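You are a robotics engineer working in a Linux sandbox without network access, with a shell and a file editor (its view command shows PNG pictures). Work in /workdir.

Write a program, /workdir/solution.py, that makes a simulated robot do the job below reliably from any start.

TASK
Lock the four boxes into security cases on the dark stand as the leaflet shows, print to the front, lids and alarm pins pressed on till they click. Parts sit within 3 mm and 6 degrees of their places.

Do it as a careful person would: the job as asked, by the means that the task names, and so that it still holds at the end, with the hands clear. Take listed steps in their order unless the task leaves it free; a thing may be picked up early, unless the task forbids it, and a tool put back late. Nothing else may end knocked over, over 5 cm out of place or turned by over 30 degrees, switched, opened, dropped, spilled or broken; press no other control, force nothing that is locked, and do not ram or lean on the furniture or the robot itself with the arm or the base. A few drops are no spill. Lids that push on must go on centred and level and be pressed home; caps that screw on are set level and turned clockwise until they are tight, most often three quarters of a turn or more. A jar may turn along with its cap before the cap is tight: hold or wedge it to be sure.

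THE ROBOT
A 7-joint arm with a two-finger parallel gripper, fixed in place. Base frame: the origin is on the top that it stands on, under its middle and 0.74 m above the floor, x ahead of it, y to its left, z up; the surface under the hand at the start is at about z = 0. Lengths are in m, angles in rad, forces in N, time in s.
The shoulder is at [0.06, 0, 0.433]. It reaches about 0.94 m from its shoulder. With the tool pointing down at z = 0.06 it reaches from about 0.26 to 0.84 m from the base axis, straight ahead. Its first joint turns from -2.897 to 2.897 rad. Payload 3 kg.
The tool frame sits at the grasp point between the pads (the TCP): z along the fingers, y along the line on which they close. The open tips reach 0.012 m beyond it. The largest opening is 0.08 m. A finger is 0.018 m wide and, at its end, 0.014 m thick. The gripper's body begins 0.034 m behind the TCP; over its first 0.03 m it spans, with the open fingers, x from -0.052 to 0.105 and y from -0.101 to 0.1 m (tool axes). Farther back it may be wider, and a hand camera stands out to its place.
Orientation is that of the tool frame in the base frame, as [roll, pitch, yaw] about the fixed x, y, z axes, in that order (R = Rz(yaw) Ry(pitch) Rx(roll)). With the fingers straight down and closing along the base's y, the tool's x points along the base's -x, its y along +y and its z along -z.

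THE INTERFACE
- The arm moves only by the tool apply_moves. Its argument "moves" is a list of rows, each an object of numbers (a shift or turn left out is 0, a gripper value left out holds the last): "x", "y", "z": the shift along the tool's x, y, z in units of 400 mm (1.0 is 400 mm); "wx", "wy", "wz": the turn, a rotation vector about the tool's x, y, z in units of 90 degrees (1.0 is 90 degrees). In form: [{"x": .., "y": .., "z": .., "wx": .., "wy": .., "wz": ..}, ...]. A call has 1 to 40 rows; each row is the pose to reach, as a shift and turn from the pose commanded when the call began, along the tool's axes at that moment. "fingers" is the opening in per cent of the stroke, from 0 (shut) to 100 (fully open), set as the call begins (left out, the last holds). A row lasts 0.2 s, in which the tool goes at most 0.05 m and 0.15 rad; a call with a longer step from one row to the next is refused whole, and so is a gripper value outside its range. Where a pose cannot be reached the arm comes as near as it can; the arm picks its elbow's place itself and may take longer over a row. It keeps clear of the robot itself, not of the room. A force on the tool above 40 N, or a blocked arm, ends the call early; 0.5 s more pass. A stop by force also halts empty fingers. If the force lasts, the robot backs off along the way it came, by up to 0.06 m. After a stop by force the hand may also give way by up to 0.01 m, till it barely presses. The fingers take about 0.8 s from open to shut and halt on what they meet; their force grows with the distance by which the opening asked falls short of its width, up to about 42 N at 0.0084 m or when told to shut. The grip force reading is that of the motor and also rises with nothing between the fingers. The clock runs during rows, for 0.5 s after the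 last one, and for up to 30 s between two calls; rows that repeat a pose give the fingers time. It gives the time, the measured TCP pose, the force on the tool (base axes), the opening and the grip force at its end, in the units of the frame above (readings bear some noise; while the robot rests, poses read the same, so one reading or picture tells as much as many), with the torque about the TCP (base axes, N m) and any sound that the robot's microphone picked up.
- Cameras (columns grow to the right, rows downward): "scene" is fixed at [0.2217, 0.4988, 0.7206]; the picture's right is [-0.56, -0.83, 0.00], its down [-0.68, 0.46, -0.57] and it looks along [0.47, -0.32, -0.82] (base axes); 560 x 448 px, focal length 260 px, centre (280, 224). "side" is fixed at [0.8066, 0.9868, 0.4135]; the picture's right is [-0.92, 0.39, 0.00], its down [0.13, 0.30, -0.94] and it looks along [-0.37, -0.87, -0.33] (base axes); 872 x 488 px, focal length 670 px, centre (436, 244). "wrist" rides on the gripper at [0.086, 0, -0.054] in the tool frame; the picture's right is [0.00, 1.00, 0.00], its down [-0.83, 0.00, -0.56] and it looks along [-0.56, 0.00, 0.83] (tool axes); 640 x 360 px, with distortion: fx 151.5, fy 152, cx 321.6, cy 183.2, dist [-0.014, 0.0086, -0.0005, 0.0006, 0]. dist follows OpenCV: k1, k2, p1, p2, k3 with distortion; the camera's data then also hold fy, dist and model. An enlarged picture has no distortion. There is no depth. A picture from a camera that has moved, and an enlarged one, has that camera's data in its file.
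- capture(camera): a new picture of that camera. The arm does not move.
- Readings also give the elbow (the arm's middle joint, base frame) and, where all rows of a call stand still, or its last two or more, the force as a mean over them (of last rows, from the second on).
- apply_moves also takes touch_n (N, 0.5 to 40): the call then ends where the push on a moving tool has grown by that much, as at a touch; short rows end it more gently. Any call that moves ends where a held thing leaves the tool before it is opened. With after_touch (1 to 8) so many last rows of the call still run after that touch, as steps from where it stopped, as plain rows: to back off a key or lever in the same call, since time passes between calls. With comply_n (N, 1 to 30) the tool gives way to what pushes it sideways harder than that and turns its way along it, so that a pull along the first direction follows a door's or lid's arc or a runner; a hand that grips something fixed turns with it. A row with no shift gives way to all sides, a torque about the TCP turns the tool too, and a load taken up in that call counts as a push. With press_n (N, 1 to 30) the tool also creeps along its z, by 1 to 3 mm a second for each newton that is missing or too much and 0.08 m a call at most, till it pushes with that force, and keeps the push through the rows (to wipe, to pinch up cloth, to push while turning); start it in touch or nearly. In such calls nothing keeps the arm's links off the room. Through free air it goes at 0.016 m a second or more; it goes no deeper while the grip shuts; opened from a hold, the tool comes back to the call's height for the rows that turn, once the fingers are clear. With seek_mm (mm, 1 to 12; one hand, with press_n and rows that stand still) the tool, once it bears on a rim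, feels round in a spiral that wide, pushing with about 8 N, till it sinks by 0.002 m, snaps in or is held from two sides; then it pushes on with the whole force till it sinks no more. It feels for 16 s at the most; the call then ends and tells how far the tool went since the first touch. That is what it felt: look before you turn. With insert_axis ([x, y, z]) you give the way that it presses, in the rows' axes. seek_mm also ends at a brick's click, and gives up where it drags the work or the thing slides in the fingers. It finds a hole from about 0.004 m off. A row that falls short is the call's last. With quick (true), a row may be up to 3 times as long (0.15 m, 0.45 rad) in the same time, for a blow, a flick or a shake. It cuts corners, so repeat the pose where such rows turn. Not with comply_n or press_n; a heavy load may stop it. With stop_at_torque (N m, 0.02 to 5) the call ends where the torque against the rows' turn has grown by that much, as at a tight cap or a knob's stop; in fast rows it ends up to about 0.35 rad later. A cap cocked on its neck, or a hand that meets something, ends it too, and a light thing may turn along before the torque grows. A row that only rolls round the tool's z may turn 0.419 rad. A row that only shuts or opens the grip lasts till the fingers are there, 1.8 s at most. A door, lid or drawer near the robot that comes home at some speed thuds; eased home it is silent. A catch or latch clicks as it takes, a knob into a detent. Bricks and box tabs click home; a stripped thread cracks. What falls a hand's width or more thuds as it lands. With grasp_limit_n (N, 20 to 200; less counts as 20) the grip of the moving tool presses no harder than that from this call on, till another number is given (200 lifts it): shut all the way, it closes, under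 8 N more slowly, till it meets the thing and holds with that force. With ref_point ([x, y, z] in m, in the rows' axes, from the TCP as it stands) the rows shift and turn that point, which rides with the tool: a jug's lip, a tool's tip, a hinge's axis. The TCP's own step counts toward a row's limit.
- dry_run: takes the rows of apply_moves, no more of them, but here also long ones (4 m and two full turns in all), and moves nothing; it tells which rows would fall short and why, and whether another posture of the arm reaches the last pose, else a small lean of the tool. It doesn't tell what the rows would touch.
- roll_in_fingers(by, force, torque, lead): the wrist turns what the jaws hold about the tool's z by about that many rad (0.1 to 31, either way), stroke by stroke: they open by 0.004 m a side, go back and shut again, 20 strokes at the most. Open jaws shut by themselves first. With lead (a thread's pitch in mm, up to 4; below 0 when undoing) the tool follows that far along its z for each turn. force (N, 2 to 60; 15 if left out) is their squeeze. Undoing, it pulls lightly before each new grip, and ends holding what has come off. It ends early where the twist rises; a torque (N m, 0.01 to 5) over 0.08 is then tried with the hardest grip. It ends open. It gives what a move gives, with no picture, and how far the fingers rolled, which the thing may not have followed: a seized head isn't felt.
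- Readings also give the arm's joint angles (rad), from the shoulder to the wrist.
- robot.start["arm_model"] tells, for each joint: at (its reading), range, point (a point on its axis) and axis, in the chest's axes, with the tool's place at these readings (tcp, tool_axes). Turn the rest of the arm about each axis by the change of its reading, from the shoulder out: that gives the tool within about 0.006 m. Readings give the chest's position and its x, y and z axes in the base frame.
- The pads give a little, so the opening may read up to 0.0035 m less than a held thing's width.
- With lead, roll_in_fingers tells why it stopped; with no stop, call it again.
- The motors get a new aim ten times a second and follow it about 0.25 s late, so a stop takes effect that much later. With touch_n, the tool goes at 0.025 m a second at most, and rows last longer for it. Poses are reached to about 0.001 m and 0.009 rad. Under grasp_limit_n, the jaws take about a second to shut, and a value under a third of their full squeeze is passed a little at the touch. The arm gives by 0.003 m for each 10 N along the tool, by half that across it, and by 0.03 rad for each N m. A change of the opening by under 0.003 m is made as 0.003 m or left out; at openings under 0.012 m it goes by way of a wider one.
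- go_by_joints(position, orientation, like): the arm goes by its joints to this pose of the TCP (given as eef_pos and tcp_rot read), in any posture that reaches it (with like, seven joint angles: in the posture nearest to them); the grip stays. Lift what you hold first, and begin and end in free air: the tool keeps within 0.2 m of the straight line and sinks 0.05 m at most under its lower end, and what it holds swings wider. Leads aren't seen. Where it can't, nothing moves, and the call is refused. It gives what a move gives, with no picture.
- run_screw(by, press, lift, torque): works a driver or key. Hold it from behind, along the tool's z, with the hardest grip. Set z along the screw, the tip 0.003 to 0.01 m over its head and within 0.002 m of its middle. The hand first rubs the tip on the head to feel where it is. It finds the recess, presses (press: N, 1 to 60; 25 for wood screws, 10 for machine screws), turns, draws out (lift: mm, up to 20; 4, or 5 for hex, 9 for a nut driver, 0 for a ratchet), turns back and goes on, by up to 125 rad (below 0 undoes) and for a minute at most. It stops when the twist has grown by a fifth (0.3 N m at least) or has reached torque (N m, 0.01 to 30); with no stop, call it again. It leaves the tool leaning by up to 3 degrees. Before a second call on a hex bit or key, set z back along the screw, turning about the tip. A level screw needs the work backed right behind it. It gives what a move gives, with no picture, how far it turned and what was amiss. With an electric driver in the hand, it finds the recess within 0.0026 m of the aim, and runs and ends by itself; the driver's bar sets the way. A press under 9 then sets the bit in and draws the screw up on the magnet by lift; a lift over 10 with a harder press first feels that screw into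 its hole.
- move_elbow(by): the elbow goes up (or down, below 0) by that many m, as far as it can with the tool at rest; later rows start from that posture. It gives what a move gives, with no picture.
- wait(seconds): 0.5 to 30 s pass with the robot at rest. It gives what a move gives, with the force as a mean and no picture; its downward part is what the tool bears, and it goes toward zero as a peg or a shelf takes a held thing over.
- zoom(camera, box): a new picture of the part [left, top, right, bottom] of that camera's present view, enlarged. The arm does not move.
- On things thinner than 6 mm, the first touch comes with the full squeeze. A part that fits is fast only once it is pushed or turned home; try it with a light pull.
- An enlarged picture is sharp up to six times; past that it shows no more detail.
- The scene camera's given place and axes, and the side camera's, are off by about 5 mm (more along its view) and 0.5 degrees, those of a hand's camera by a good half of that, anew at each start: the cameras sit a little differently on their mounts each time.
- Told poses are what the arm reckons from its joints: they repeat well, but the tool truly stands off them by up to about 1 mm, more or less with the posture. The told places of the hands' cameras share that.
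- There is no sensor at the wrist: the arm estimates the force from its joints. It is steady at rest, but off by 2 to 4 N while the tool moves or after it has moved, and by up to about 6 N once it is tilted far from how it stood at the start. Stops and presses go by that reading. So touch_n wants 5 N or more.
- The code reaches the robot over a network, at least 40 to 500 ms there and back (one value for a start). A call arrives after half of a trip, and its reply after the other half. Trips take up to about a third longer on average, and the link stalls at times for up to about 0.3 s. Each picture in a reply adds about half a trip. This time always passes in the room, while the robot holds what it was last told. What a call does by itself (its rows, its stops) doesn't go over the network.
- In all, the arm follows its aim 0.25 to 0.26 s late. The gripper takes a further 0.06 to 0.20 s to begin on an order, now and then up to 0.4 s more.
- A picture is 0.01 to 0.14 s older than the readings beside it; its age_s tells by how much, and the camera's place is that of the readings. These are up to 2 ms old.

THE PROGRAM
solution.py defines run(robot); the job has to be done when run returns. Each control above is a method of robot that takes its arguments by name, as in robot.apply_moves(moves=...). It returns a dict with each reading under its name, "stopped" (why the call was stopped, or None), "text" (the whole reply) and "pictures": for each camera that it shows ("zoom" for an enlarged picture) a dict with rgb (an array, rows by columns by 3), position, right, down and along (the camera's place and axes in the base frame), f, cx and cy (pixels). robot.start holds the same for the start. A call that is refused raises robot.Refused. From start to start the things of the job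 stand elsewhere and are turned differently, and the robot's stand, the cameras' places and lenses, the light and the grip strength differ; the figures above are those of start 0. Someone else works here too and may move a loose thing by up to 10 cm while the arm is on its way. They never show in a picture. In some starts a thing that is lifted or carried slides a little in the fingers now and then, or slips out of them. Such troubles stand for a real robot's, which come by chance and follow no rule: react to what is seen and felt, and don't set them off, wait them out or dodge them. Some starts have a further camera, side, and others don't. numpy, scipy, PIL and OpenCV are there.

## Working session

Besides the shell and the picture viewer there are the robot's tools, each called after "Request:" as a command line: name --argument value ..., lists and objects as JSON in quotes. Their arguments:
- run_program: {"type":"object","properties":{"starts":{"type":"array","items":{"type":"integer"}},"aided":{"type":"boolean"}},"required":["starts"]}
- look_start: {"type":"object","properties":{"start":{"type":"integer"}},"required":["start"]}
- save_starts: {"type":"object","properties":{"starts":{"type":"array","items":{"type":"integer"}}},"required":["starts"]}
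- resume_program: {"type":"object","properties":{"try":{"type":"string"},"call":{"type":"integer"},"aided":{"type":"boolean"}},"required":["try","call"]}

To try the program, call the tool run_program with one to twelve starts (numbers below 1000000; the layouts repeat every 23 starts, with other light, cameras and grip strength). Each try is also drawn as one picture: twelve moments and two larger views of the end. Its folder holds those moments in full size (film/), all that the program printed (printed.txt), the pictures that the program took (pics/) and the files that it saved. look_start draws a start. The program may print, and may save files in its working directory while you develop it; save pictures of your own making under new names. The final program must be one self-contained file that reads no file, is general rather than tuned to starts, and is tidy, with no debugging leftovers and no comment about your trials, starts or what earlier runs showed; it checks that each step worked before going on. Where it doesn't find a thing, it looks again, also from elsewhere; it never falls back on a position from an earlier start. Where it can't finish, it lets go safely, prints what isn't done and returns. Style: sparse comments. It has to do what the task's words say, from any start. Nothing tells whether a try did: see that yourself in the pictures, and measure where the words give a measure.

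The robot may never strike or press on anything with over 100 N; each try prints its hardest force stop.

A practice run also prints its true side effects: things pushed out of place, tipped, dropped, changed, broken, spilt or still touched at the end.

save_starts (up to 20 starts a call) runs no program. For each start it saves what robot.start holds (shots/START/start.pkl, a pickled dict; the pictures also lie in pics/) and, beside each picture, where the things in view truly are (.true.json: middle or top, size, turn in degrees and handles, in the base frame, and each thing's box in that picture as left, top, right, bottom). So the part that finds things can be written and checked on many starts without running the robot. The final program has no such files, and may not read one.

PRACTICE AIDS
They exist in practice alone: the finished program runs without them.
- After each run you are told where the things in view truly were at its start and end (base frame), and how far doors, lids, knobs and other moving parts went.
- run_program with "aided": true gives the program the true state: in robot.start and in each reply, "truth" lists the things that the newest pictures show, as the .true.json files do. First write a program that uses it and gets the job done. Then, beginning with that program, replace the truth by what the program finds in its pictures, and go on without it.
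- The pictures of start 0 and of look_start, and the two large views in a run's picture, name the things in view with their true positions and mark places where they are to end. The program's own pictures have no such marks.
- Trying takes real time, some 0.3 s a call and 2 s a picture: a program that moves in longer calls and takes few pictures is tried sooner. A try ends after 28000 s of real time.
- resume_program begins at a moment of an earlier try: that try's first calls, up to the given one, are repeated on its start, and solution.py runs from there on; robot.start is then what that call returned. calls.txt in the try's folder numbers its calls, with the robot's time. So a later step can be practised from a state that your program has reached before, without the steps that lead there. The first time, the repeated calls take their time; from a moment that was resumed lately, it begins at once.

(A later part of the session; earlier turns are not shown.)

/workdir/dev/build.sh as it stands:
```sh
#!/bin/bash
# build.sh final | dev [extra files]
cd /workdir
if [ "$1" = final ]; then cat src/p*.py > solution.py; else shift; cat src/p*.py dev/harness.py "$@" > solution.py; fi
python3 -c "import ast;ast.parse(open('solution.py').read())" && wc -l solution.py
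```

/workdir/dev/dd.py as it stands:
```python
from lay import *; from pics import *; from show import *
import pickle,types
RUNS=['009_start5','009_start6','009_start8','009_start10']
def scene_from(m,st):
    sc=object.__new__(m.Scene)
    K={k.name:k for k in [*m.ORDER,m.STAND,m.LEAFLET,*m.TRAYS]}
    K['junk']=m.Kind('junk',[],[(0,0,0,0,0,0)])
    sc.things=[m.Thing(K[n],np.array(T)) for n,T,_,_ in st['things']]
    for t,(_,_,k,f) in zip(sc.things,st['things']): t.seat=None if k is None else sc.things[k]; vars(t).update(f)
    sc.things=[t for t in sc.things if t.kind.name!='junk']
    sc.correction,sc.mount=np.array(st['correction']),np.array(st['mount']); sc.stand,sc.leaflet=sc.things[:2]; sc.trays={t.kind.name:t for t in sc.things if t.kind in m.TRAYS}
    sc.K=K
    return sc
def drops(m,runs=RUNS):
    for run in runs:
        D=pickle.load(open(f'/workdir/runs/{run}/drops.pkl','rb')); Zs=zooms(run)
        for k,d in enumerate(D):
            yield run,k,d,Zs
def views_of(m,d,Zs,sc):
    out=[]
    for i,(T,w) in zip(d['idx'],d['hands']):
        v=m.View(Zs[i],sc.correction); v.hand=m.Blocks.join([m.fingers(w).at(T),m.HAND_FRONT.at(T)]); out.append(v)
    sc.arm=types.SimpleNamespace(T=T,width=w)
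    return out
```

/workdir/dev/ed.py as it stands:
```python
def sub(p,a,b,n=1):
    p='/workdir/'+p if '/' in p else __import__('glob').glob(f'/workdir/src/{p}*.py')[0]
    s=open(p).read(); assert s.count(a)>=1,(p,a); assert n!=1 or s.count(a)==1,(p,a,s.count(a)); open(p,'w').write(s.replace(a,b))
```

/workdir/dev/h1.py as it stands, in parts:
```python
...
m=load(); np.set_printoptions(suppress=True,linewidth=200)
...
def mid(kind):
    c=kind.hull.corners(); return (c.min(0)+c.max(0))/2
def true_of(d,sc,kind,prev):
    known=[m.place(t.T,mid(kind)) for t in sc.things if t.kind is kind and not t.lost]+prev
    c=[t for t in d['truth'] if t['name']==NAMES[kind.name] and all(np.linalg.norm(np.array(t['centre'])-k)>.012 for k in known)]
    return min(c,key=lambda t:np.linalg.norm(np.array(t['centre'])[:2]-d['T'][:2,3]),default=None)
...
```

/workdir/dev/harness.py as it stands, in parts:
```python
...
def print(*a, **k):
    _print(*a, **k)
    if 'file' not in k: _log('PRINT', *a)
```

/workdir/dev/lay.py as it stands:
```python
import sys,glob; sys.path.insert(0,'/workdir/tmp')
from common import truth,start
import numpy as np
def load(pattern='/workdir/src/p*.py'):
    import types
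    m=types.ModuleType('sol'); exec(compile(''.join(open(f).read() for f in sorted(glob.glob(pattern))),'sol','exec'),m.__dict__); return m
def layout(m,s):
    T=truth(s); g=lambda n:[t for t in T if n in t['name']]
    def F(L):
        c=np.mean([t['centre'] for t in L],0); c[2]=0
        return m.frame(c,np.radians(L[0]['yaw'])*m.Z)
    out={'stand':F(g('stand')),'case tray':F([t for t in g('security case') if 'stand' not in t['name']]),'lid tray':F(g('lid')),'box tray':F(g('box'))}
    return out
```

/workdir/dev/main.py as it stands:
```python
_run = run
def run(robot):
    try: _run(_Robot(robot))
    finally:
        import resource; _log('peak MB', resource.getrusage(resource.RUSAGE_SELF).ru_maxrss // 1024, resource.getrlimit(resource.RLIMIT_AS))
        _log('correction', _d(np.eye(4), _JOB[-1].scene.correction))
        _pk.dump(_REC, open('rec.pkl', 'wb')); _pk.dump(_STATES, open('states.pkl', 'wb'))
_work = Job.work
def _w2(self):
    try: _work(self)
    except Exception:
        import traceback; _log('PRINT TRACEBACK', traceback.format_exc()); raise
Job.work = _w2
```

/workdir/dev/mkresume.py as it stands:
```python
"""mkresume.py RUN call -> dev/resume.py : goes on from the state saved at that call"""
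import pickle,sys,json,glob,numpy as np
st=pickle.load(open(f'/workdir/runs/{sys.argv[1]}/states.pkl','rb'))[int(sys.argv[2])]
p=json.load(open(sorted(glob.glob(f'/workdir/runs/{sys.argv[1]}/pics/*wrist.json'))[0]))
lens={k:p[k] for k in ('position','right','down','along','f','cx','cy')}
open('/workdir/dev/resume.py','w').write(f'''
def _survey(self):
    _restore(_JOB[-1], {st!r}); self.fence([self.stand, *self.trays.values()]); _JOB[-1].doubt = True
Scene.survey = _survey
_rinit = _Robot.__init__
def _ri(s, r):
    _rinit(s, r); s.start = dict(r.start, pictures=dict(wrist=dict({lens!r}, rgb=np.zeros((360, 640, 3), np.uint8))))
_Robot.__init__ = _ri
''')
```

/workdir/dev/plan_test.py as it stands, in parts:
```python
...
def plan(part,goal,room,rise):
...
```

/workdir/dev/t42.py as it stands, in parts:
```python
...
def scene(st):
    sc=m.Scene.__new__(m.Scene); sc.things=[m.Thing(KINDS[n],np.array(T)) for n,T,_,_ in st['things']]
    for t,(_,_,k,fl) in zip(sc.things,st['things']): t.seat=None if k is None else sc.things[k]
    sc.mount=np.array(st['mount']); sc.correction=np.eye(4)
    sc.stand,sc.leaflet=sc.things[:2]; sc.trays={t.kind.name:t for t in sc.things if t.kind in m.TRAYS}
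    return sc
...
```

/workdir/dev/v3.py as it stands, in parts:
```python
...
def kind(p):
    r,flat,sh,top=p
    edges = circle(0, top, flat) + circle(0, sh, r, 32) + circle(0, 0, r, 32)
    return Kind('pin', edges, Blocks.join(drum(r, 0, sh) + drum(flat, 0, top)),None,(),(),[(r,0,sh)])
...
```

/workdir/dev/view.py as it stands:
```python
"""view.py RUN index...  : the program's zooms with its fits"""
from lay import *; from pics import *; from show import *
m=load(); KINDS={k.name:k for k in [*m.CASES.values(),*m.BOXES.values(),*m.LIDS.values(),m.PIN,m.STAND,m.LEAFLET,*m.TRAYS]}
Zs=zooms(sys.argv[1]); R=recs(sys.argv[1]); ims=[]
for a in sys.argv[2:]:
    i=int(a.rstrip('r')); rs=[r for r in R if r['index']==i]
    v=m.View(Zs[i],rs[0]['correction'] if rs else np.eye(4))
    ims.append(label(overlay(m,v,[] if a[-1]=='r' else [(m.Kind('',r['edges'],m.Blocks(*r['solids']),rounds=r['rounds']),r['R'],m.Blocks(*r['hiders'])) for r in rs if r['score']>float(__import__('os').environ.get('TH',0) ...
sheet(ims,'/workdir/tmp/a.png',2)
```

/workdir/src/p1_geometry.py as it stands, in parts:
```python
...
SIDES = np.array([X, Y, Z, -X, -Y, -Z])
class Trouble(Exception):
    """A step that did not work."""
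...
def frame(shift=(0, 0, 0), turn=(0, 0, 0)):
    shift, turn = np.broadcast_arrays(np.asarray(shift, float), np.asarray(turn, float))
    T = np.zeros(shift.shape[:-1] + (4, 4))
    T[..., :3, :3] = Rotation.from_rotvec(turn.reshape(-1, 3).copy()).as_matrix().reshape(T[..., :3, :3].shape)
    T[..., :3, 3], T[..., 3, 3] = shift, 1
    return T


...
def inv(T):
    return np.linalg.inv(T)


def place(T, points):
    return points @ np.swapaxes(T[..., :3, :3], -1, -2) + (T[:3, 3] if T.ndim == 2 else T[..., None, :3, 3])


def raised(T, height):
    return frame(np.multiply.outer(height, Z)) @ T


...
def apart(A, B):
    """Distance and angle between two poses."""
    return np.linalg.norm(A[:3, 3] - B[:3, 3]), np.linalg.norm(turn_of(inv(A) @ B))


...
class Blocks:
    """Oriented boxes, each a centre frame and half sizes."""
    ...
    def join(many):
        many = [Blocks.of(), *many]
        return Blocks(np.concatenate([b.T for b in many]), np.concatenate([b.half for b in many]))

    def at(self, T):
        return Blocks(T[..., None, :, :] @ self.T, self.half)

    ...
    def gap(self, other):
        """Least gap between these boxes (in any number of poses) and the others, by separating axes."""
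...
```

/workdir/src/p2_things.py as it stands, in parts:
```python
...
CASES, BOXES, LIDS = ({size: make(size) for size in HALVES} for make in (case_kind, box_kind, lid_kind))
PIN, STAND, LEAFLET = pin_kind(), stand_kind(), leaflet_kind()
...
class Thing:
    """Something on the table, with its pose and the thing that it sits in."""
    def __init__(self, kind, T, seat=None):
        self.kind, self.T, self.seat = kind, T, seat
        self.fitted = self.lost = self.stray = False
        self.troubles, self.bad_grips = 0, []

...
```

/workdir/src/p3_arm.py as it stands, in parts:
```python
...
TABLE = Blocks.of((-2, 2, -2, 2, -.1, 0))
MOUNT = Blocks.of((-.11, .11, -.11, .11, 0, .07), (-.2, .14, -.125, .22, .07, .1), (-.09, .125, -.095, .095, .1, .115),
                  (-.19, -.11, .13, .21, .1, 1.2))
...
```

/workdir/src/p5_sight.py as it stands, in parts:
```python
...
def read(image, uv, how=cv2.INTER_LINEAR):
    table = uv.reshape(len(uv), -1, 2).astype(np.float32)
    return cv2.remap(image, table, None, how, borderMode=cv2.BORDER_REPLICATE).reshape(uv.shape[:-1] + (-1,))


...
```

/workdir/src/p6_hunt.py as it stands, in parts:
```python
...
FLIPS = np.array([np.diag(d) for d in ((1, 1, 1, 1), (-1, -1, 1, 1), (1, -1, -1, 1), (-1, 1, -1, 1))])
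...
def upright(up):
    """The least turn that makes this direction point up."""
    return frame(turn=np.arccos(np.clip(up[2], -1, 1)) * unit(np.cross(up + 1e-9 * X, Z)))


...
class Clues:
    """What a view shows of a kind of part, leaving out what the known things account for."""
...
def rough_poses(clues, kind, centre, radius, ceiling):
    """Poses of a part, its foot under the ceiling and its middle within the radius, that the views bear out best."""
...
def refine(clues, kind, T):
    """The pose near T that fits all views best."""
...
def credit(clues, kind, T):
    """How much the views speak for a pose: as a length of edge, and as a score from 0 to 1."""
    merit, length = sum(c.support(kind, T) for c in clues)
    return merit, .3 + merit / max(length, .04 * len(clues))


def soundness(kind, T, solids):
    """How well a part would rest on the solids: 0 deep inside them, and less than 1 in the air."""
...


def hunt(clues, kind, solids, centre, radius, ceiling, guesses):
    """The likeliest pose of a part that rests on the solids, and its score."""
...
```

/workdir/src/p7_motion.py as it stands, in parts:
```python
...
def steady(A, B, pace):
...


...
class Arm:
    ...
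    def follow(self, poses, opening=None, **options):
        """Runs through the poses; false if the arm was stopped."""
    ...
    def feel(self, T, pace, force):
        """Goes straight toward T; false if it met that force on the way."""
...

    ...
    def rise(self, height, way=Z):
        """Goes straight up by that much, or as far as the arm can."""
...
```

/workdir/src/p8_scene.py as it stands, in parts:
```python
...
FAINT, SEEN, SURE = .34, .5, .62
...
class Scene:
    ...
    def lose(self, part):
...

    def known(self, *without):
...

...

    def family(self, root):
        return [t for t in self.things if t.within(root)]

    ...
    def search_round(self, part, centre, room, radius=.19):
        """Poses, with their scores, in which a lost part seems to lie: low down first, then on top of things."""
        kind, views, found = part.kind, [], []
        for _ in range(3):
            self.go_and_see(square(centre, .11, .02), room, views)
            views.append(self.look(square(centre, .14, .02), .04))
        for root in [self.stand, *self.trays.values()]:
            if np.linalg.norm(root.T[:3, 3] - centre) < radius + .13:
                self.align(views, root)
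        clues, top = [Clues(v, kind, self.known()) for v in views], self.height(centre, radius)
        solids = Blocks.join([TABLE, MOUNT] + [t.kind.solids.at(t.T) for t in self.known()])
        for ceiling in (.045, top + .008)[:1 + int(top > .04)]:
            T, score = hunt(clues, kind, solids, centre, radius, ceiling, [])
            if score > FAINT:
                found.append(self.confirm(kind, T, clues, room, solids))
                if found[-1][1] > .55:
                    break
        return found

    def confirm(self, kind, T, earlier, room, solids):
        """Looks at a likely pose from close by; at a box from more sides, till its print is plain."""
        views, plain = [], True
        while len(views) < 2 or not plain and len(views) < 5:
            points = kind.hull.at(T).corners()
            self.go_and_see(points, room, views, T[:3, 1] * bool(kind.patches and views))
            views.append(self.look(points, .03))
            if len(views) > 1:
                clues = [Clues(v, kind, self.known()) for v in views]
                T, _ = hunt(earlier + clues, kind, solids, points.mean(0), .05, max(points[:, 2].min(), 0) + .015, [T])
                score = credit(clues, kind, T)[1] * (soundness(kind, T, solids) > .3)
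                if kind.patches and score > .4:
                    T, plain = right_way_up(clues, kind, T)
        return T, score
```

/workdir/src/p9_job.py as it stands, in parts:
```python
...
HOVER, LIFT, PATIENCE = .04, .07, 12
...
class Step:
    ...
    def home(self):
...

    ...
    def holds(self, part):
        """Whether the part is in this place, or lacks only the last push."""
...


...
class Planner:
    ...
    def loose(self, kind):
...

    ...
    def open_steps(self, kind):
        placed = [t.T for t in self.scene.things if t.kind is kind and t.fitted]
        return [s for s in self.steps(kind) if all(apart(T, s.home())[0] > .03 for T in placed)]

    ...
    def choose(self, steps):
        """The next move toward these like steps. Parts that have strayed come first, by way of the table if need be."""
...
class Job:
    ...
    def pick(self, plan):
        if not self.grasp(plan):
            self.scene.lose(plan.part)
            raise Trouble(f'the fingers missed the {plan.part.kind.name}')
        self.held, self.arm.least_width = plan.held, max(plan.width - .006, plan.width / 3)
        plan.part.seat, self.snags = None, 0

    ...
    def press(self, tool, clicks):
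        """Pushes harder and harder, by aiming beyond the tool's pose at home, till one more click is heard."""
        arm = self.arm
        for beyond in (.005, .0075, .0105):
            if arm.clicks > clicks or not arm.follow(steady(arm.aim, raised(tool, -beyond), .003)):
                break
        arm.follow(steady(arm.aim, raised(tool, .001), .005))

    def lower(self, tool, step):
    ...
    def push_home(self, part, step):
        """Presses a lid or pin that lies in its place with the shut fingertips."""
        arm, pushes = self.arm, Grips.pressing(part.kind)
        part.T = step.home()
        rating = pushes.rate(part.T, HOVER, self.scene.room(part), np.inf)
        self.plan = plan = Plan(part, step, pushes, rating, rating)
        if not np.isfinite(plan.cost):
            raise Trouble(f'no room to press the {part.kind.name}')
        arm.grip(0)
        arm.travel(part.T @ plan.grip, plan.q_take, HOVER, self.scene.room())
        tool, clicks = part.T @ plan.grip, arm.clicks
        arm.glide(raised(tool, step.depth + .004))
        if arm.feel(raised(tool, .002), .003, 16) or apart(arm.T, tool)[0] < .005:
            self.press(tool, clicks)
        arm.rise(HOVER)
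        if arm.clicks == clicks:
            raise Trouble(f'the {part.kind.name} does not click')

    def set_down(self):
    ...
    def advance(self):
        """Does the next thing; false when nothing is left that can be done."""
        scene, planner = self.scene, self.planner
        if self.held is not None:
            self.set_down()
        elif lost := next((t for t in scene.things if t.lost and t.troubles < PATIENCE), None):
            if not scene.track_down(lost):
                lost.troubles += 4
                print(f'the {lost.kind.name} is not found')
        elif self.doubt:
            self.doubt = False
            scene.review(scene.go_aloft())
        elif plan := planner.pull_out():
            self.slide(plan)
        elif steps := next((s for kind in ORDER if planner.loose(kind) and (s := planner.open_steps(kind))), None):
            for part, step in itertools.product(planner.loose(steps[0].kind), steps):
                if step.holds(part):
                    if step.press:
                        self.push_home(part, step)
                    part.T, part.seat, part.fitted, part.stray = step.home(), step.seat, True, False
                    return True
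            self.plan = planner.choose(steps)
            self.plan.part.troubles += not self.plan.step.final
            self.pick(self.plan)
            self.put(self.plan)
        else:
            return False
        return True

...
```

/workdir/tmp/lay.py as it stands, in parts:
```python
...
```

```bash
cd /workdir/dev; cp -r ../src ../bak/src_0310; cat > h4.py <<'EOF'
"""h4.py RUN...: old and new ranking on the recorded drops"""
from h1 import *
def hunt2(clues, kind, solids, centre, radius, ceiling):
    starts, middle = [], kind.hull.T[0]
    for T in m.rough_poses(clues, kind, centre, radius, ceiling)[:600]:
        gaps = [m.apart(T @ middle, S @ middle) for S in starts]
        if len(starts) < 30 and all(d > .007 or a > .3 for d, a in gaps) and sum(d < .025 for d, _ in gaps) < 10:
            starts.append(T)
    def judged(T):
        T = m.refine(clues, kind, T)
        (merit, score), weight = m.credit(clues, kind, T), m.soundness(kind, T, solids)
        return merit * weight, T, score * (weight > .3), merit * weight * max(score - .3, 0)
    first = list(map(judged, starts)); out = []
    changes = np.concatenate([m.FLIPS[1:], m.frame(m.SIDES * .0035), m.frame(turn=m.SIDES * .15)])
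    for key in (0, 3):
        found = sorted(first, key=lambda f: -f[key])
        for _ in range(2):
            found = sorted(found + [judged(T) for T in found[0][1] @ middle @ changes @ m.inv(middle)], key=lambda f: -f[key])
        out.append(found[0][1:3])
    return out
for run in sys.argv[1:]:
  prev=[]
  for run,k,d,Zs in drops(m,[run]):
    sc=scene_from(m,d['state']); kind=sc.K[d['kind']]; fn=f'/workdir/tmp/hunt_{run}_{k}.pkl'
    vs=views_of(m,d,Zs,sc); known=[t for t in sc.things if not t.lost]+prev
    tr=true_of(d,sc,kind,[m.place(t.T,mid(kind)) for t in prev if t.kind is kind]); t0=time.time()
    clues=[m.Clues(v,kind,known) for v in vs]
    R=hunt2(clues,kind,m.Blocks.join([m.TABLE,m.MOUNT]+[t.kind.solids.at(t.T) for t in known]),d['T'][:3,3],.19,.045)
    print(run[4:],k,kind.name,'true tilt',tr and tr['tilt'],*[f"| {s:.2f} err {tr and ((m.place(T,mid(kind))-tr['centre'])*1e3).round()} tilt {round(np.degrees(np.arccos(np.clip(T[2,2],-1,1))))}" for T,s in R],f'{time.time()-t0:.0f}s',flush=True)
    if os.path.exists(fn): prev.append(m.Thing(kind,pickle.load(open(fn,'rb'))))
EOF
(OMP_NUM_THREADS=1 timeout 570 python h4.py 009_start5 009_start6 > ../tmp/h4a.txt 2>&1 &) ; OMP_NUM_THREADS=1 timeout 570 python h4.py 009_start8 009_start10 > ../tmp/h4b.txt 2>&1; cat ../tmp/h4a.txt ../tmp/h4b.txt
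```

```text
start5 0 tall box true tilt 90 | 0.84 err [ 1. -1. -3.] tilt 90 | 0.84 err [ 1. -1. -3.] tilt 90 15s
start5 1 wide case true tilt 65 | 0.70 err [ 0. -1. -2.] tilt 66 | 0.70 err [ 0. -1. -2.] tilt 66 56s
start5 2 tall lid true tilt 0 | 0.81 err [ 1. -0. -3.] tilt 0 | 0.81 err [ 1. -0. -3.] tilt 0 32s
start5 3 wide box true tilt 59 | 0.90 err [ 0. -1. -1.] tilt 60 | 0.90 err [ 0. -1. -1.] tilt 60 14s
start5 4 tall case true tilt 90 | 0.78 err [-0.  1. -1.] tilt 91 | 0.78 err [-0.  1. -1.] tilt 91 43s
start5 5 wide lid true tilt 0 | 0.74 err [ 1. -0. -2.] tilt 1 | 0.74 err [ 1. -0. -2.] tilt 1 35s
start5 6 wide lid true tilt 0 | 0.77 err [ 1.  1. -3.] tilt 3 | 0.77 err [ 1.  1. -3.] tilt 3 34s
start5 7 tall box true tilt 58 | 0.83 err [ 0. -0. -2.] tilt 57 | 0.83 err [ 0. -0. -2.] tilt 57 17s
start5 8 tall lid true tilt 148 | 0.72 err [ 2. -1. -2.] tilt 144 | 0.72 err [ 2. -1. -2.] tilt 144 29s
start6 0 tall box true tilt 90 | 0.79 err [-1. -2. -3.] tilt 90 | 0.91 err [-1. -0. -6.] tilt 90 13s
start8 0 tall case true tilt 0 | 0.77 err [-0. -0. -1.] tilt 0 | 0.77 err [-0. -0. -1.] tilt 0 50s
start8 1 wide box true tilt 0 | 0.87 err [ 0.  0. -1.] tilt 1 | 0.87 err [ 0.  0. -1.] tilt 1 16s
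start8 2 wide case true tilt 90 | 0.76 err [-1. -0.  0.] tilt 90 | 0.76 err [-1. -0.  0.] tilt 90 48s
start8 3 pin true tilt None | 0.57 err None tilt 89 | 0.58 err None tilt 89 8s
start8 4 wide lid true tilt 90 | 0.74 err [-0.  0. -1.] tilt 90 | 0.74 err [-0.  0. -1.] tilt 90 34s
start8 5 tall lid true tilt 0 | 0.63 err [-0. -1.  4.] tilt 175 | 0.73 err [-0. -1. -1.] tilt 1 29s
start8 6 tall box true tilt 90 | 0.87 err [ 0.  0. -0.] tilt 90 | 0.87 err [ 0.  0. -0.] tilt 90 14s
start8 7 tall case true tilt 90 | 0.84 err [-0. -1.  0.] tilt 90 | 0.84 err [-0. -1.  0.] tilt 90 45s
start8 8 wide case true tilt 90 | 0.76 err [-1. -1.  0.] tilt 89 | 0.76 err [-1. -1.  0.] tilt 89 50s
start10 0 tall box true tilt 90 | 0.78 err [-1.  1. -4.] tilt 90 | 0.78 err [-1.  1. -4.] tilt 90 16s
start10 1 tall case true tilt 90 | 0.48 err [-219.  -22.   -0.] tilt 87 | 0.50 err [-224.  -25.   -3.] tilt 90 49s
start10 2 wide box true tilt 90 | 0.82 err [ 1.  1. -5.] tilt 91 | 0.83 err [ 1.  1. -5.] tilt 89 15s
start10 3 pin true tilt None | 0.63 err None tilt 114 | 0.63 err None tilt 114 9s
start10 4 pin true tilt 100 | 0.62 err [ 1.  2. -4.] tilt 102 | 0.62 err [ 1.  2. -4.] tilt 102 8s
start10 5 tall box true tilt 90 | 0.63 err [-1.  1. -3.] tilt 87 | 0.80 err [-2.  2. -7.] tilt 90 15s
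start10 6 wide box true tilt 0 | 0.79 err [ 1.  1. -4.] tilt 3 | 0.81 err [ 1. -0. -5.] tilt 1 15s
```

```bash
cd /workdir/dev; python - <<'EOF'
from ed import sub
sub('p6', """        return merit * weight, T, score * (weight > .3)
""", """        # A lid would show more edges with its plug up, so for lids their fit counts twice.
        return merit * weight * (max(score - .3, 0) if kind in LIDS.values() else 1), T, score * (weight > .3)
""")
sub('p8', """    def family(self, root):""", """    def solids(self, *without):
        return Blocks.join([TABLE, MOUNT] + [t.kind.solids.at(t.T) for t in self.known(*without)])

    def family(self, root):""")
sub('p8', """        solids = Blocks.join([TABLE, MOUNT] + [t.kind.solids.at(t.T) for t in self.known()])
        for ceiling in (.045, top + .008)[:1 + int(top > .04)]:
            T, score = hunt(clues, kind, solids, centre, radius, ceiling, [])
            if score > FAINT:
                found.append(self.confirm(kind, T, clues, room, solids))
""", """        for ceiling in (.045, top + .008)[:1 + int(top > .04)]:
            T, score = hunt(clues, kind, self.solids(), centre, radius, ceiling, [])
            if score > FAINT:
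                found.append(self.confirm(kind, T, clues, room))
""")
sub('p8', """    def confirm(self, kind, T, earlier, room, solids):
        \"\"\"Looks at a likely pose from close by; at a box from more sides, till its print is plain.\"\"\"
        views, plain = [], True
""", """    def confirm(self, kind, T, earlier, room):
        \"\"\"Looks at a likely pose from close by; at a box from more sides, till its print is plain.\"\"\"
        views, plain, solids = [], True, self.solids()
""")
s=open('/workdir/src/p8_scene.py').read()
s+='''
    def settle(self, part):
        """Takes a part that seems nearly level to be so, and to lie on what it seems a little sunk into."""
        T, lifts = part.T, np.arange(0, .0061, .0005)
        up = T[:3, :3] @ SIDES[(SIDES @ T[2, :3]).argmax()]
        if up[2] > .998:
            T = frame(part.middle()) @ upright(up) @ frame(-part.middle()) @ T
        gaps = part.kind.hull.at(raised(T, lifts)).gap(self.solids(part))
        part.T = raised(T, lifts[(2 * gaps.clip(max=0) - lifts).argmax()])
'''
open('/workdir/src/p8_scene.py','w').write(s)
sub('p2', "self.fitted = self.lost = self.stray = False", "self.fitted = self.lost = self.stray = self.stuck = False")
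sub('p9', """        placed = [t.T for t in self.scene.things if t.kind is kind and t.fitted]
""", """        placed = [t.T for t in self.scene.known(*self.loose(kind)) if t.kind is kind]
""")
sub('p9', "plan.part.seat, self.snags = None, 0", "plan.part.seat, plan.part.stuck, self.snags = None, False, 0")
sub('p9', """        \"\"\"Pushes harder and harder, by aiming beyond the tool's pose at home, till one more click is heard.\"\"\"
        arm = self.arm
        for beyond in (.005, .0075, .0105):
            if arm.clicks > clicks or not arm.follow(steady(arm.aim, raised(tool, -beyond), .003)):
                break
        arm.follow(steady(arm.aim, raised(tool, .001), .005))
""", """        \"\"\"Pushes harder and harder till one more click is heard; gives how far the tool stayed above its home.\"\"\"
        arm = self.arm
        for beyond in (.005, .0075, .0105):
            if arm.clicks > clicks or not arm.follow(steady(arm.aim, raised(tool, -beyond), .003)):
                break
        height = (arm.T - tool)[2, 3]
        arm.follow(steady(arm.aim, raised(tool, .001), .005))
        return height
""")
sub('p9', """        if arm.feel(raised(tool, .002), .003, 16) or apart(arm.T, tool)[0] < .005:
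            self.press(tool, clicks)
        arm.rise(HOVER)
        if arm.clicks == clicks:
            raise Trouble(f'the {part.kind.name} does not click')
""", """        near = arm.feel(raised(tool, .002), .003, 16) or apart(arm.T, tool)[0] < .005
        down = near and abs(self.press(tool, clicks)) < .003
        arm.rise(HOVER)
        if arm.clicks == clicks and not down:
            part.stuck = True
            self.scene.lose(part)
            raise Trouble(f'the {part.kind.name} does not go down')
        # What stays silent at its full depth, time and again, has clicked before.
        if arm.clicks == clicks and part.troubles < 3:
            raise Trouble(f'the {part.kind.name} does not click')
""")
sub('p9', """                if step.holds(part):
                    if step.press:""", """                if step.holds(part) and not part.stuck:
                    if step.press:""")
sub('p9', """            self.plan = planner.choose(steps)
""", """            for part in (t for t in scene.known() if t.stray and t.kind is not PIN):
                scene.settle(part)
            self.plan = planner.choose(steps)
""")
EOF
cd ..; grep -n "stray" src/*.py | cut -c1-170; dev/build.sh dev dev/main.py; awk 'length>120' src/*.py
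```

```text
src/p2_things.py:170:        self.fitted = self.lost = self.stray = self.stuck = False
src/p8_scene.py:334:        part.T, part.lost, part.stray = T, False, True
src/p9_job.py:89:        room = scene.room(*[p for p in parts if p.stray])
src/p9_job.py:107:        """The next move toward these like steps. Parts that have strayed come first, by way of the table if need be."""
src/p9_job.py:109:        for part in (p for other in ORDER if other is not kind for p in self.loose(other) if p.stray):
src/p9_job.py:113:        if stray := next((p for p in parts if p.stray), None):
src/p9_job.py:114:            plan = self.share_out([stray], steps)
src/p9_job.py:115:            return plan if plan.cost < 2.5 else self.regrasp(stray, steps, plan)
src/p9_job.py:163:                later.stray = True
src/p9_job.py:202:                if lid.stray:
src/p9_job.py:264:        arm.glide(frame((.02 + .01 * part.stray) * way) @ tool, plan.opening)
src/p9_job.py:347:        part.T, part.seat, part.stray, self.held = step.home(), step.seat, step.home()[2, 2] < .9, None
src/p9_job.py:421:                    part.T, part.seat, part.fitted, part.stray = step.home(), step.seat, True, False
src/p9_job.py:423:            for part in (t for t in scene.known() if t.stray and t.kind is not PIN):
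2081 solution.py
```

```bash
cd /workdir/dev; python - <<'EOF'
from ed import sub
sub('p8', "hunt(clues, kind, self.solids(), centre, radius, ceiling, [])", "hunt(clues, kind, self.solids(), centre, radius, ceiling, [part.T])")
EOF
cd ..; grep -n -E "advance|PRINT|pick|push_home" runs/037_start244/log.txt | sed -n 28,60p | cut -c1-150; grep -n -E "advance|PRINT|pick|push_home" runs/037_start248/log.txt | tail -32 | cut -c1-150; cd dev; python mkresume.py 037_start244 268; cd ..; dev/build.sh dev dev/resume.py dev/main.py
```

```text
371:PRINT the part slipped out of the fingers
373:== advance after call 204
387:== advance after call 215
420:== advance after call 226
423:pick wide lid cost 2.55 tcp [16.  0. -3.] x [-0.71 -0.   -0.71] ASIDE up [1. 0. 0.] at [439. -42.  41.]
442:== advance after call 241
443:pick wide lid cost 2.26 tcp [24. -0. 17.] x [ 0.88  0.   -0.47]
453:  (pick cpu 9.5)
473:== advance after call 268
474:push_home wide lid
482:PRINT the wide lid does not click
484:== advance after call 275
512:== advance after call 284
513:push_home wide lid
520:PRINT the wide lid does not click
522:== advance after call 290
550:== advance after call 297
551:push_home wide lid
562:PRINT the wide lid does not click
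564:== advance after call 307
592:== advance after call 314
593:push_home wide lid
604:PRINT the wide lid does not click
606:== advance after call 324
630:== advance after call 331
631:push_home wide lid
642:PRINT the wide lid does not click
644:== advance after call 341
671:== advance after call 348
672:push_home wide lid
683:PRINT the wide lid does not click
685:== advance after call 358
714:== advance after call 365
230:pick wide box cost 1.29 tcp [-14.   0.  58.] x [0.99 0.   0.12]
252:== advance after call 141
253:pick wide box cost 0.74 tcp [ 0.  0. 58.] x [ 0.99  0.   -0.12]
275:== advance after call 159
276:pick wide lid cost 0.47 tcp [-24.   0.  16.] x [0.93 0.   0.36]
298:== advance after call 176
299:pick wide lid cost 0.03 tcp [-0.  0. 14.] x [ 1. -0.  0.]
322:== advance after call 193
323:pick tall lid cost 0.64 tcp [11.  0. 14.] x [-0. -1.  0.]
334:PRINT the part slipped out of the fingers
336:== advance after call 202
357:== advance after call 216
389:== advance after call 227
391:PRINT no grip on the tall lid
393:== advance after call 228
426:== advance after call 240
428:PRINT no grip on the tall lid
430:== advance after call 241
461:== advance after call 252
463:PRINT no grip on the tall lid
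465:== advance after call 253
498:== advance after call 265
499:pick tall lid cost 0.64 tcp [11.  0. 14.] x [ 0. -1.  0.]
520:== advance after call 280
521:pick pin cost 0.80 tcp [-0.  0. 17.] x [ 0.63 -0.53  0.57]
529:  (pick cpu 6.2)
546:== advance after call 300
547:pick pin cost 0.47 tcp [-0.  0. 17.] x [ 0.68 -0.57  0.47]
567:== advance after call 315
568:pick pin cost 1.03 tcp [ 0.  0. 16.] x [-0.49  0.84 -0.24]
592:== advance after call 334
594:PRINT Not in place: 1 x tall lid, 1 x pin.
2089 solution.py
```

Request:
resume_program --try "037_start244" --call 268

```text
start 244: the program ran to its end; ended at 1297 s after 198 calls; force stops 1, the hardest at 43 N; side effects: none; picture: runs/038_start244/film.png
truly, at the start (base frame, m): security case stand middle [0.195, 0.458, 0.013], turned -93.0 degrees; tall security case middle [0.29, 0.819, 0.055], turned -90.0 degrees; face serum box middle [0.325, 0.245, 0.049], turned -90.0 degrees; tall security case middle [0.29, 0.694, 0.055], turned -90.0 degrees; face serum box middle [0.325, 0.145, 0.049], turned -90.0 degrees; wide security case middle [0.21, 0.819, 0.039], turned -90.0 degrees; whitening strips box middle [0.245, 0.245, 0.033], turned -90.0 degrees; wide security case middle [0.21, 0.694, 0.039], turned -90.0 degrees; whitening strips box middle [0.245, 0.145, 0.033], turned -90.0 degrees; short case lid middle [0.429, 0.519, 0.016], turned -100.0 degrees; short case lid middle [0.407, 0.396, 0.016], turned -100.0 degrees; alarm pin middle [0.18, 0.17, 0.03], turned -90.0 degrees; long case lid middle [0.35, 0.533, 0.016], turned -100.0 degrees; alarm pin middle [0.18, 0.22, 0.03], turned -90.0 degrees; long case lid middle [0.328, 0.41, 0.016], turned -100.0 degrees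; alarm pin middle [0.18, 0.27, 0.03], turned -90.0 degrees
truly, at the end (base frame, m): security case stand middle [0.195, 0.458, 0.013], turned -93.0 degrees; tall security case middle [0.238, 0.515, 0.059], turned -93.0 degrees; face serum box middle [0.232, 0.403, 0.057], turned -93.0 degrees; tall security case middle [0.232, 0.391, 0.059], turned -93.0 degrees; face serum box middle [0.238, 0.526, 0.057], turned -92.0 degrees; wide security case middle [0.159, 0.52, 0.043], turned -93.0 degrees; whitening strips box middle [0.152, 0.407, 0.041], turned -94.0 degrees; wide security case middle [0.151, 0.395, 0.043], turned -93.0 degrees; whitening strips box middle [0.158, 0.532, 0.041], turned -93.0 degrees; short case lid middle [0.232, 0.391, 0.114], turned -93.0 degrees; alarm pin middle [0.231, 0.366, 0.117], turned -33.0 degrees; short case lid middle [0.238, 0.515, 0.114], turned -93.0 degrees; alarm pin middle [0.237, 0.49, 0.117], turned -53.0 degrees; long case lid middle [0.159, 0.52, 0.082], turned -93.0 degrees; alarm pin middle [0.157, 0.479, 0.084], turned 7.0 degrees; long case lid middle [0.151, 0.395, 0.082], turned -94.0 degrees
the wide lid does not go down
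the wide lid is not where it was
All four boxes are locked in their cases.
```

```bash
cd /workdir; grep -n -E "advance|PRINT|pick|push_home|HUNT|regrasp|EXTRA.*force" runs/038_start244/log.txt | cut -c1-170 | head -60; grep -n -B12 -A14 "not where it was" runs/038_start244/log.txt | cut -c1-170; grep -n -A12 "^push_home" runs/038_start244/log.txt | cut -c1-200
```

```text
1:== advance after call 0
32:== advance after call 9
33:push_home wide lid
40:  #16 EXTRA stopped in row 1: the force on the tool passed its limit at 43 N (the readings are from after the stop); the commanded pose is now the measured one ['stopp
44:PRINT the wide lid does not go down
46:== advance after call 19
61:  HUNT [8, 9, 10] wide lid 0.74 at [160. 531.  81.] up [ 0.02 -0.12 -0.99] ceil 0.045 cpu 30
64:  HUNT [8, 9, 10, 11, 12] wide lid 0.77 at [160. 531.  81.] up [ 0.   -0.16 -0.99] ceil 0.086 cpu 26
66:== advance after call 30
93:== advance after call 38
94:regrasp wide lid direct inf
95:  (regrasp cpu 35.2)
96:pick wide lid cost 2.36 tcp [ 0.  0. -3.] x [0.89 0.   0.45] ASIDE up [1. 0. 0.] at [-17. 470.  41.]
101:PRINT the wide lid is not where it was
103:== advance after call 42
132:== advance after call 52
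133:regrasp wide lid direct inf
134:  (regrasp cpu 32.7)
135:pick wide lid cost 3.28 tcp [32.  0. -3.] x [-0.81 -0.   -0.59] ASIDE up [1. 0. 0.] at [-17. 470.  41.]
152:== advance after call 68
153:regrasp wide lid direct 3.0292286085713487
154:  (regrasp cpu 34.6)
155:pick wide lid cost 3.03 tcp [32.  0. 17.] x [ 0.88 -0.   -0.47]
180:== advance after call 87
181:pick wide lid cost 0.06 tcp [ 0.  0. 14.] x [ 1. -0.  0.]
203:== advance after call 103
204:pick tall lid cost 0.66 tcp [11. -0. 14.] x [-0. -1.  0.]
226:== advance after call 119
227:pick tall lid cost 0.66 tcp [11.  0. 14.] x [ 0. -1.  0.]
248:== advance after call 134
249:pick pin cost 1.38 tcp [ 0.  0. 17.] x [ 0.13 -0.73  0.67]
271:== advance after call 150
272:pick pin cost 0.80 tcp [ 0.  0. 17.] x [ 0.14 -0.81  0.57]
293:== advance after call 165
294:pick pin cost 0.37 tcp [ 0.  0. 17.] x [ 0.44 -0.76  0.47]
316:== advance after call 181
317:pick pin cost 0.38 tcp [ 0. -0. 16.] x [ 0.99 -0.    0.12]
339:== advance after call 197
341:PRINT All four boxes are locked in their cases.
89-  see[17] tall lid 0.86 [ 0.1  0.   0.  -0.1  0.1 -1. ] f441 [430.3 529.9  12. ] -100.4
90-  see[17] tall lid 0.88 [ 0.2 -0.  -0.1 -0.1  0.  -0.5] f441 [408.1 407.4  11.8] -100.4
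91-  see[18] wide lid 0.80 [ 1.2  0.3  0.3 -2.2 -5.1  2.8] f602 [159.6 531.2  88.3] -96.4
92-  (review cpu 5.0)
93-== advance after call 38
94-regrasp wide lid direct inf
95-  (regrasp cpu 35.2)
96-pick wide lid cost 2.36 tcp [ 0.  0. -3.] x [0.89 0.   0.45] ASIDE up [1. 0. 0.] at [-17. 470.  41.]
97-  #39 t908 swing [159. 531. 137.] [ 0.6  0.7  0.6  2.2 -2.   0.3  1.5] dq 0.03 w0.0
98-  #40 t910 n1 z137.1 o46  [ 0.1 -0.2 -0.2  2.  -1.3 -0.1] F [ 2. -0.  1.] w46.5
99-  see[19] wide lid 0.35 [-2.2 -2.3 -2.  -0.  -0.2 13.8] f339 [157.4 528.9  92.3] -95.6
100-  see[19] wide lid 0.35 [-2.2 -2.3 -2.  -0.  -0.2 13.8] f339 [157.4 528.9  92.3] -95.6
101:PRINT the wide lid is not where it was
102-  #42 t911 n1 z137.1   [ 0.1 -0.2 -0.2  2.  -1.3 -0.1] F [ 2. -0.  1.] w46.5
103-== advance after call 42
104-  #43 t913 n4 z185.9   [-0.1  0.1  0.1  2.  -1.3 -0.1] F [1. 0. 0.] w46.5
105-review 
106-  #44 t919 swing [376. 483. 262.] [0.5 0.5 0.4 1.8 0.2 1.2 0.8] dq 0.0 w46.5
107-  see[20] stand 0.67 [-0.3 -4.3 -2.6 -1.4 -0.7 26.2] f448 [194.2 460.6  -2.6] -93.2
108-  see[20] wide case 0.74 [ 1.4  1.1 -0.4 -0.6  0.3 -4.4] f448 [158.8 532.3   7.4] -93.4
109-  see[20] wide case 0.79 [-1.   1.1 -0.9  0.   0.4 -0.1] f448 [152.5 408.5   7. ] -93.2
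110-  see[20] tall case 0.82 [ 0.3  0.9 -0.6 -0.3  0.   0.9] f448 [238.9 527.8   7.4] -93.3
111-  see[20] tall case 0.80 [-0.8  0.8 -0.8 -0.3 -0.1 -0.2] f448 [232.1 404.    7.1] -93.5
112-  see[21] leaflet 0.88 [ -6.5   0.4   1.   -0.   -1.1 -10. ] f175 [478.8 358.4   1. ] -90.6
113-  see[21] leaflet 0.46 [ -7.9   6.2   0.2   0.1  -0.2 -65.1] f175 [464.1 248.2   0.2] -90.3
114-  see[21] leaflet 0.46 [ 3.  -1.  -0.2 -0.3  0.4 22.8] f175 [385.1 349.1  -0.2] -95.6
115-  see[22] leaflet 0.42 [-5.6  3.  -0.2 -0.2  0.1 20.4] f165 [461.1 245.7  -0.2] -85.4
33:push_home wide lid
34-  #10 t767 n1 z290.5 o0  [ 0.5  0.3  0.1  1.5 -1.   3.1] F [ 1. -2. -1.] w0.0
35-  #11 t772 swing [158. 534. 143.] [ 1.3  0.5  0.1  2.2 -0.1  0.4 -2.4] dq 0.07 w0.0
36-  #12 t774 n3 z114.8   [ 0.6  0.2 -0.  -1.  -0.2 -1.7] F [-0. -2. -0.] w0.0
37-  #13 t775 n3 z105.8   [ 0.3  0.6  5.3 -1.  -0.2 -3.7] F [-0. -4. 12.] w0.0 16
38-  #14 t776 n3 z98.8   [ 0.3  1.  12.1  0.3 -1.7 -1.7] F [-1. -8. 28.] w0.0
39-  #15 t777 n1 z96.3   [ 0.5  1.4 14.5  0.3 -1.7 -1.7] F [ -1. -10.  32.] w0.0
40-  #16 EXTRA stopped in row 1: the force on the tool passed its limit at 43 N (the readings are from after the stop); the commanded pose is now the measured one ['stopped in row 1: the force on the 
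41-  #16 t778 n1 z93.3  FAIL [ 0.4  1.9 17.8 -3.1  0.7 -1.7] F [ 2. -1. -0.] w0.0
42-  #17 t780 n2 z104.8   [ 0.5  1.9  6.2  2.6 -0.9 -1.7] F [ 1. -2. 16.] w0.0
43-  #18 t781 n3 z144.8   [ 0.  -0.4 -1.4 -0.9 -0.  -1.7] F [ 0. -1. -2.] w0.0
44-PRINT the wide lid does not go down
45-  #19 t782 n1 z144.8   [ 0.2 -0.2 -1.3 -0.9 -0.  -1.7] F [ 0. -1. -2.] w0.0
```

```bash
cd /workdir/dev; python - <<'EOF'
from ed import sub
sub('p9', """        near = arm.feel(raised(tool, .002), .003, 16) or apart(arm.T, tool)[0] < .005
        down = near and abs(self.press(tool, clicks)) < .003
""", """        arm.feel(raised(tool, .002), .003, 16)
        down = apart(arm.T, tool)[0] < .006 and abs(self.press(tool, clicks)) < .003
""")
EOF
python view.py 038_start244 11r 11 12r 12 19r 19; sed -n 133,160p ../runs/038_start244/log.txt | cut -c1-150
```

```text
regrasp wide lid direct inf
  (regrasp cpu 32.7)
pick wide lid cost 3.28 tcp [32.  0. -3.] x [-0.81 -0.   -0.59] ASIDE up [1. 0. 0.] at [-17. 470.  41.]
  #54 t960 swing [160. 500. 183.] [ 0.1  0.9  1.1  2.4 -2.3  0.6 -1.7] dq 0.04 w46.5
  see[28] wide lid 0.74 [-4.1  1.3  0.7  8.6  5.2 -7.6] f503 [158.3 532.6  95.5] -90.7
  #56 t962 n4 z127.9 o46  [-0.2 -0.2  0.  -2.8 -4.4 -0.5] F [1. 0. 1.] w46.5
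  #57 t964 n6 z98.3   [ 0.2  0.5  0.3 -1.8 -4.4  1.5] F [-0. -1.  1.] w46.5 9
  #58 t966 n1 z98.3 o0  [ 0.3  0.5  0.3 -1.8 -4.4  1.5] F [-0. -1.  0.] w33.9
put 
  #59 t970 n7 z221.3   [ 0.2  0.3  0.2 -1.8 -4.4  1.5] F [-0.  0. -1.] w33.9
  #61 t975 swing [-18. 472. 228.] [ 1.6  0.6  0.3  1.8 -0.5  1.7 -3.3] dq 0.05 w33.9
  #62 t977 n7 z97.7   [ 0.7 -0.3  0.1  0.2  0.5 -2.3] F [ 4. -3.  1.] w33.9
  held[29] wide lid 0.70 [-2.4  0.5  1.9  0.  -0.4 -0.1] True
  #64 t979 n2 z87.9   [ 0.2  0.4  0.4 -0.1  0.3 -2.2] F [ 2. -2.  2.] w33.9
  #65 t982 n7 z69.9   [-0.2  0.4  0.5 -1.2 -1.4 -0.4] F [ 3. -3.  4.] w33.9 8
  #66 t983 n1 z69.9 o46  [-0.1  0.4  0.3 -1.2 -1.4 -0.4] F [ 3. -2.  2.] w45.9
  #67 t984 n3 z109.9   [-0.1  0.2  0.2 -1.2 -1.4 -0.4] F [ 1. -3. -1.] w45.9
  see[30] wide lid 0.71 [  2.5  -3.2  -1.6 -13.9  -7.  -36.5] f276 [-13.9 467.2  39. ] 129.5
  (put cpu 2.9)
== advance after call 68
regrasp wide lid direct 3.0292286085713487
  (regrasp cpu 34.6)
pick wide lid cost 3.03 tcp [32.  0. 17.] x [ 0.88 -0.   -0.47]
  #69 t1016 n3 z142.9   [-0.3  0.3 -0.1 -1.  -0.2 -3.4] F [ 2. -2.  0.] w45.9
  #70 t1022 swing [ -3. 454. 173.] [1.  0.4 0.5 2.6 2.3 0.8 0. ] dq 0.01 w45.9
  #71 t1023 n3 z133.1 o46  [ 0.1 -0.4 -0.3  2.1  2.   4.9] F [ 2. -3. -1.] w45.9
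  see[31] wide lid 0.43 [ -3.3   4.   -0.5   4.7  -5.6 -15.3] f600 [-17.2 471.3  40.6] 129.2
  #73 t1025 n3 z102.6 o46  [ 0.4 -0.6 -0.   3.2 -1.   1.8] F [ 0. -1. -1.] w45.9
```

View /workdir/tmp/a.png

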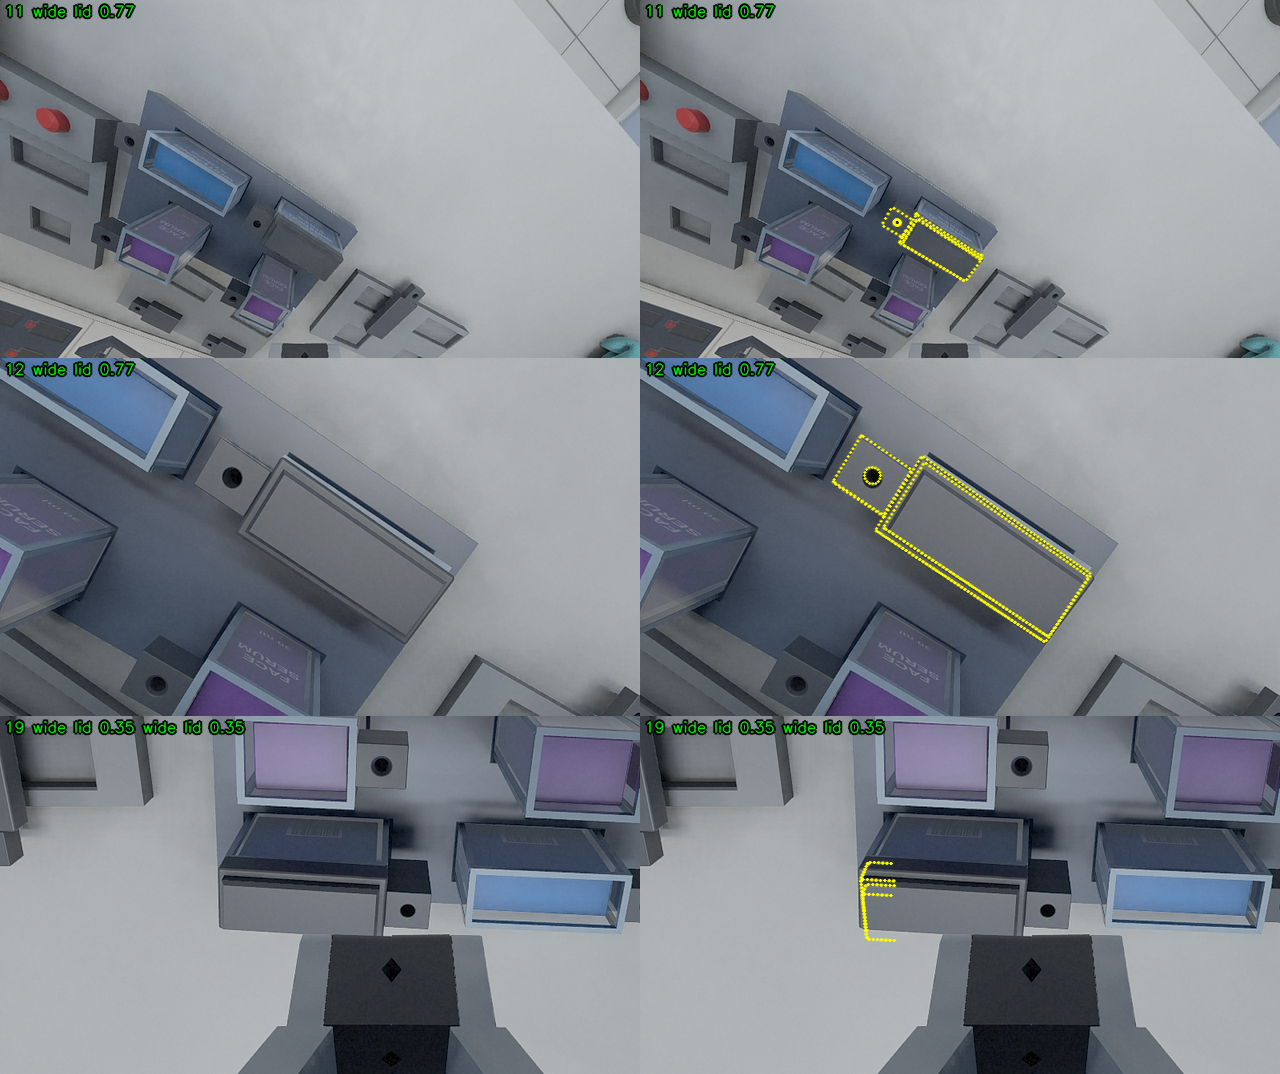

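```bash
cd /workdir; ls runs/038_start244/pics | head -50 | tr '\n' ' '; cat dev/pics.py; sed -n 1,3p runs/038_start244/calls.txt | cut -c1-200; grep -n "" runs/038_start244/calls.txt | sed -n 300,316p | cut -c1-220
```

```text
311_zoom.json 311_zoom.png 314_zoom.json 314_zoom.png 315_zoom.json 315_zoom.png 316_zoom.json 316_zoom.png 317_zoom.json 317_zoom.png 318_zoom.json 318_zoom.png 319_zoom.json 319_zoom.png 320_zoom.json 320_zoom.png 334_zoom.json 334_zoom.png 336_zoom.json 336_zoom.png 338_zoom.json 338_zoom.png 341_zoom.json 341_zoom.png 343_zoom.json 343_zoom.png 346_zoom.json 346_zoom.png 347_zoom.json 347_zoom.png 348_zoom.json 348_zoom.png 349_zoom.json 349_zoom.png 350_zoom.json 350_zoom.png 351_zoom.json 351_zoom.png 355_zoom.json 355_zoom.png 360_zoom.json 360_zoom.png 361_zoom.json 361_zoom.png 362_zoom.json 362_zoom.png 363_zoom.json 363_zoom.png 364_zoom.json 364_zoom.png import json,glob,pickle,os,numpy as np,cv2
def rundir(run): return f'/workdir/runs/{run}' if os.path.isdir(f'/workdir/runs/{run}') else sorted(glob.glob(f'/workdir/runs/{run}*'))[0]
def zooms(run):
    out=[None]
    for f in sorted(glob.glob(f'{rundir(run)}/pics/*_zoom.json'),key=lambda f:int(f.split('/')[-1].split('_')[0])):
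        p=json.load(open(f)); p={k:(np.array(v) if isinstance(v,list) else v) for k,v in p.items()}; p['rgb']=cv2.imread(f[:-4]+'png')[...,::-1].copy(); p['file']=f; p['index']=len(out); out.append(p)
    return out
def recs(run): return pickle.load(open(f'{rundir(run)}/rec.pkl','rb'))
1 2.6 s apply_moves
2 16.2 s zoom
3 25.5 s zoom
300:300 868.5 s go_by_joints
301:301 868.8 s zoom
302:302 870.2 s zoom
303:303 870.8 s zoom
304:304 871.6 s zoom
305:305 872.3 s zoom
306:306 873.1 s zoom
307:307 908.2 s go_by_joints
308:308 909.5 s apply_moves
309:309 909.8 s zoom
310:310 911.3 s apply_moves
311:311 912.9 s apply_moves
312:312 919.4 s go_by_joints
313:313 919.7 s zoom
314:314 921.0 s zoom
315:315 921.5 s zoom
316:316 922.0 s zoom
```

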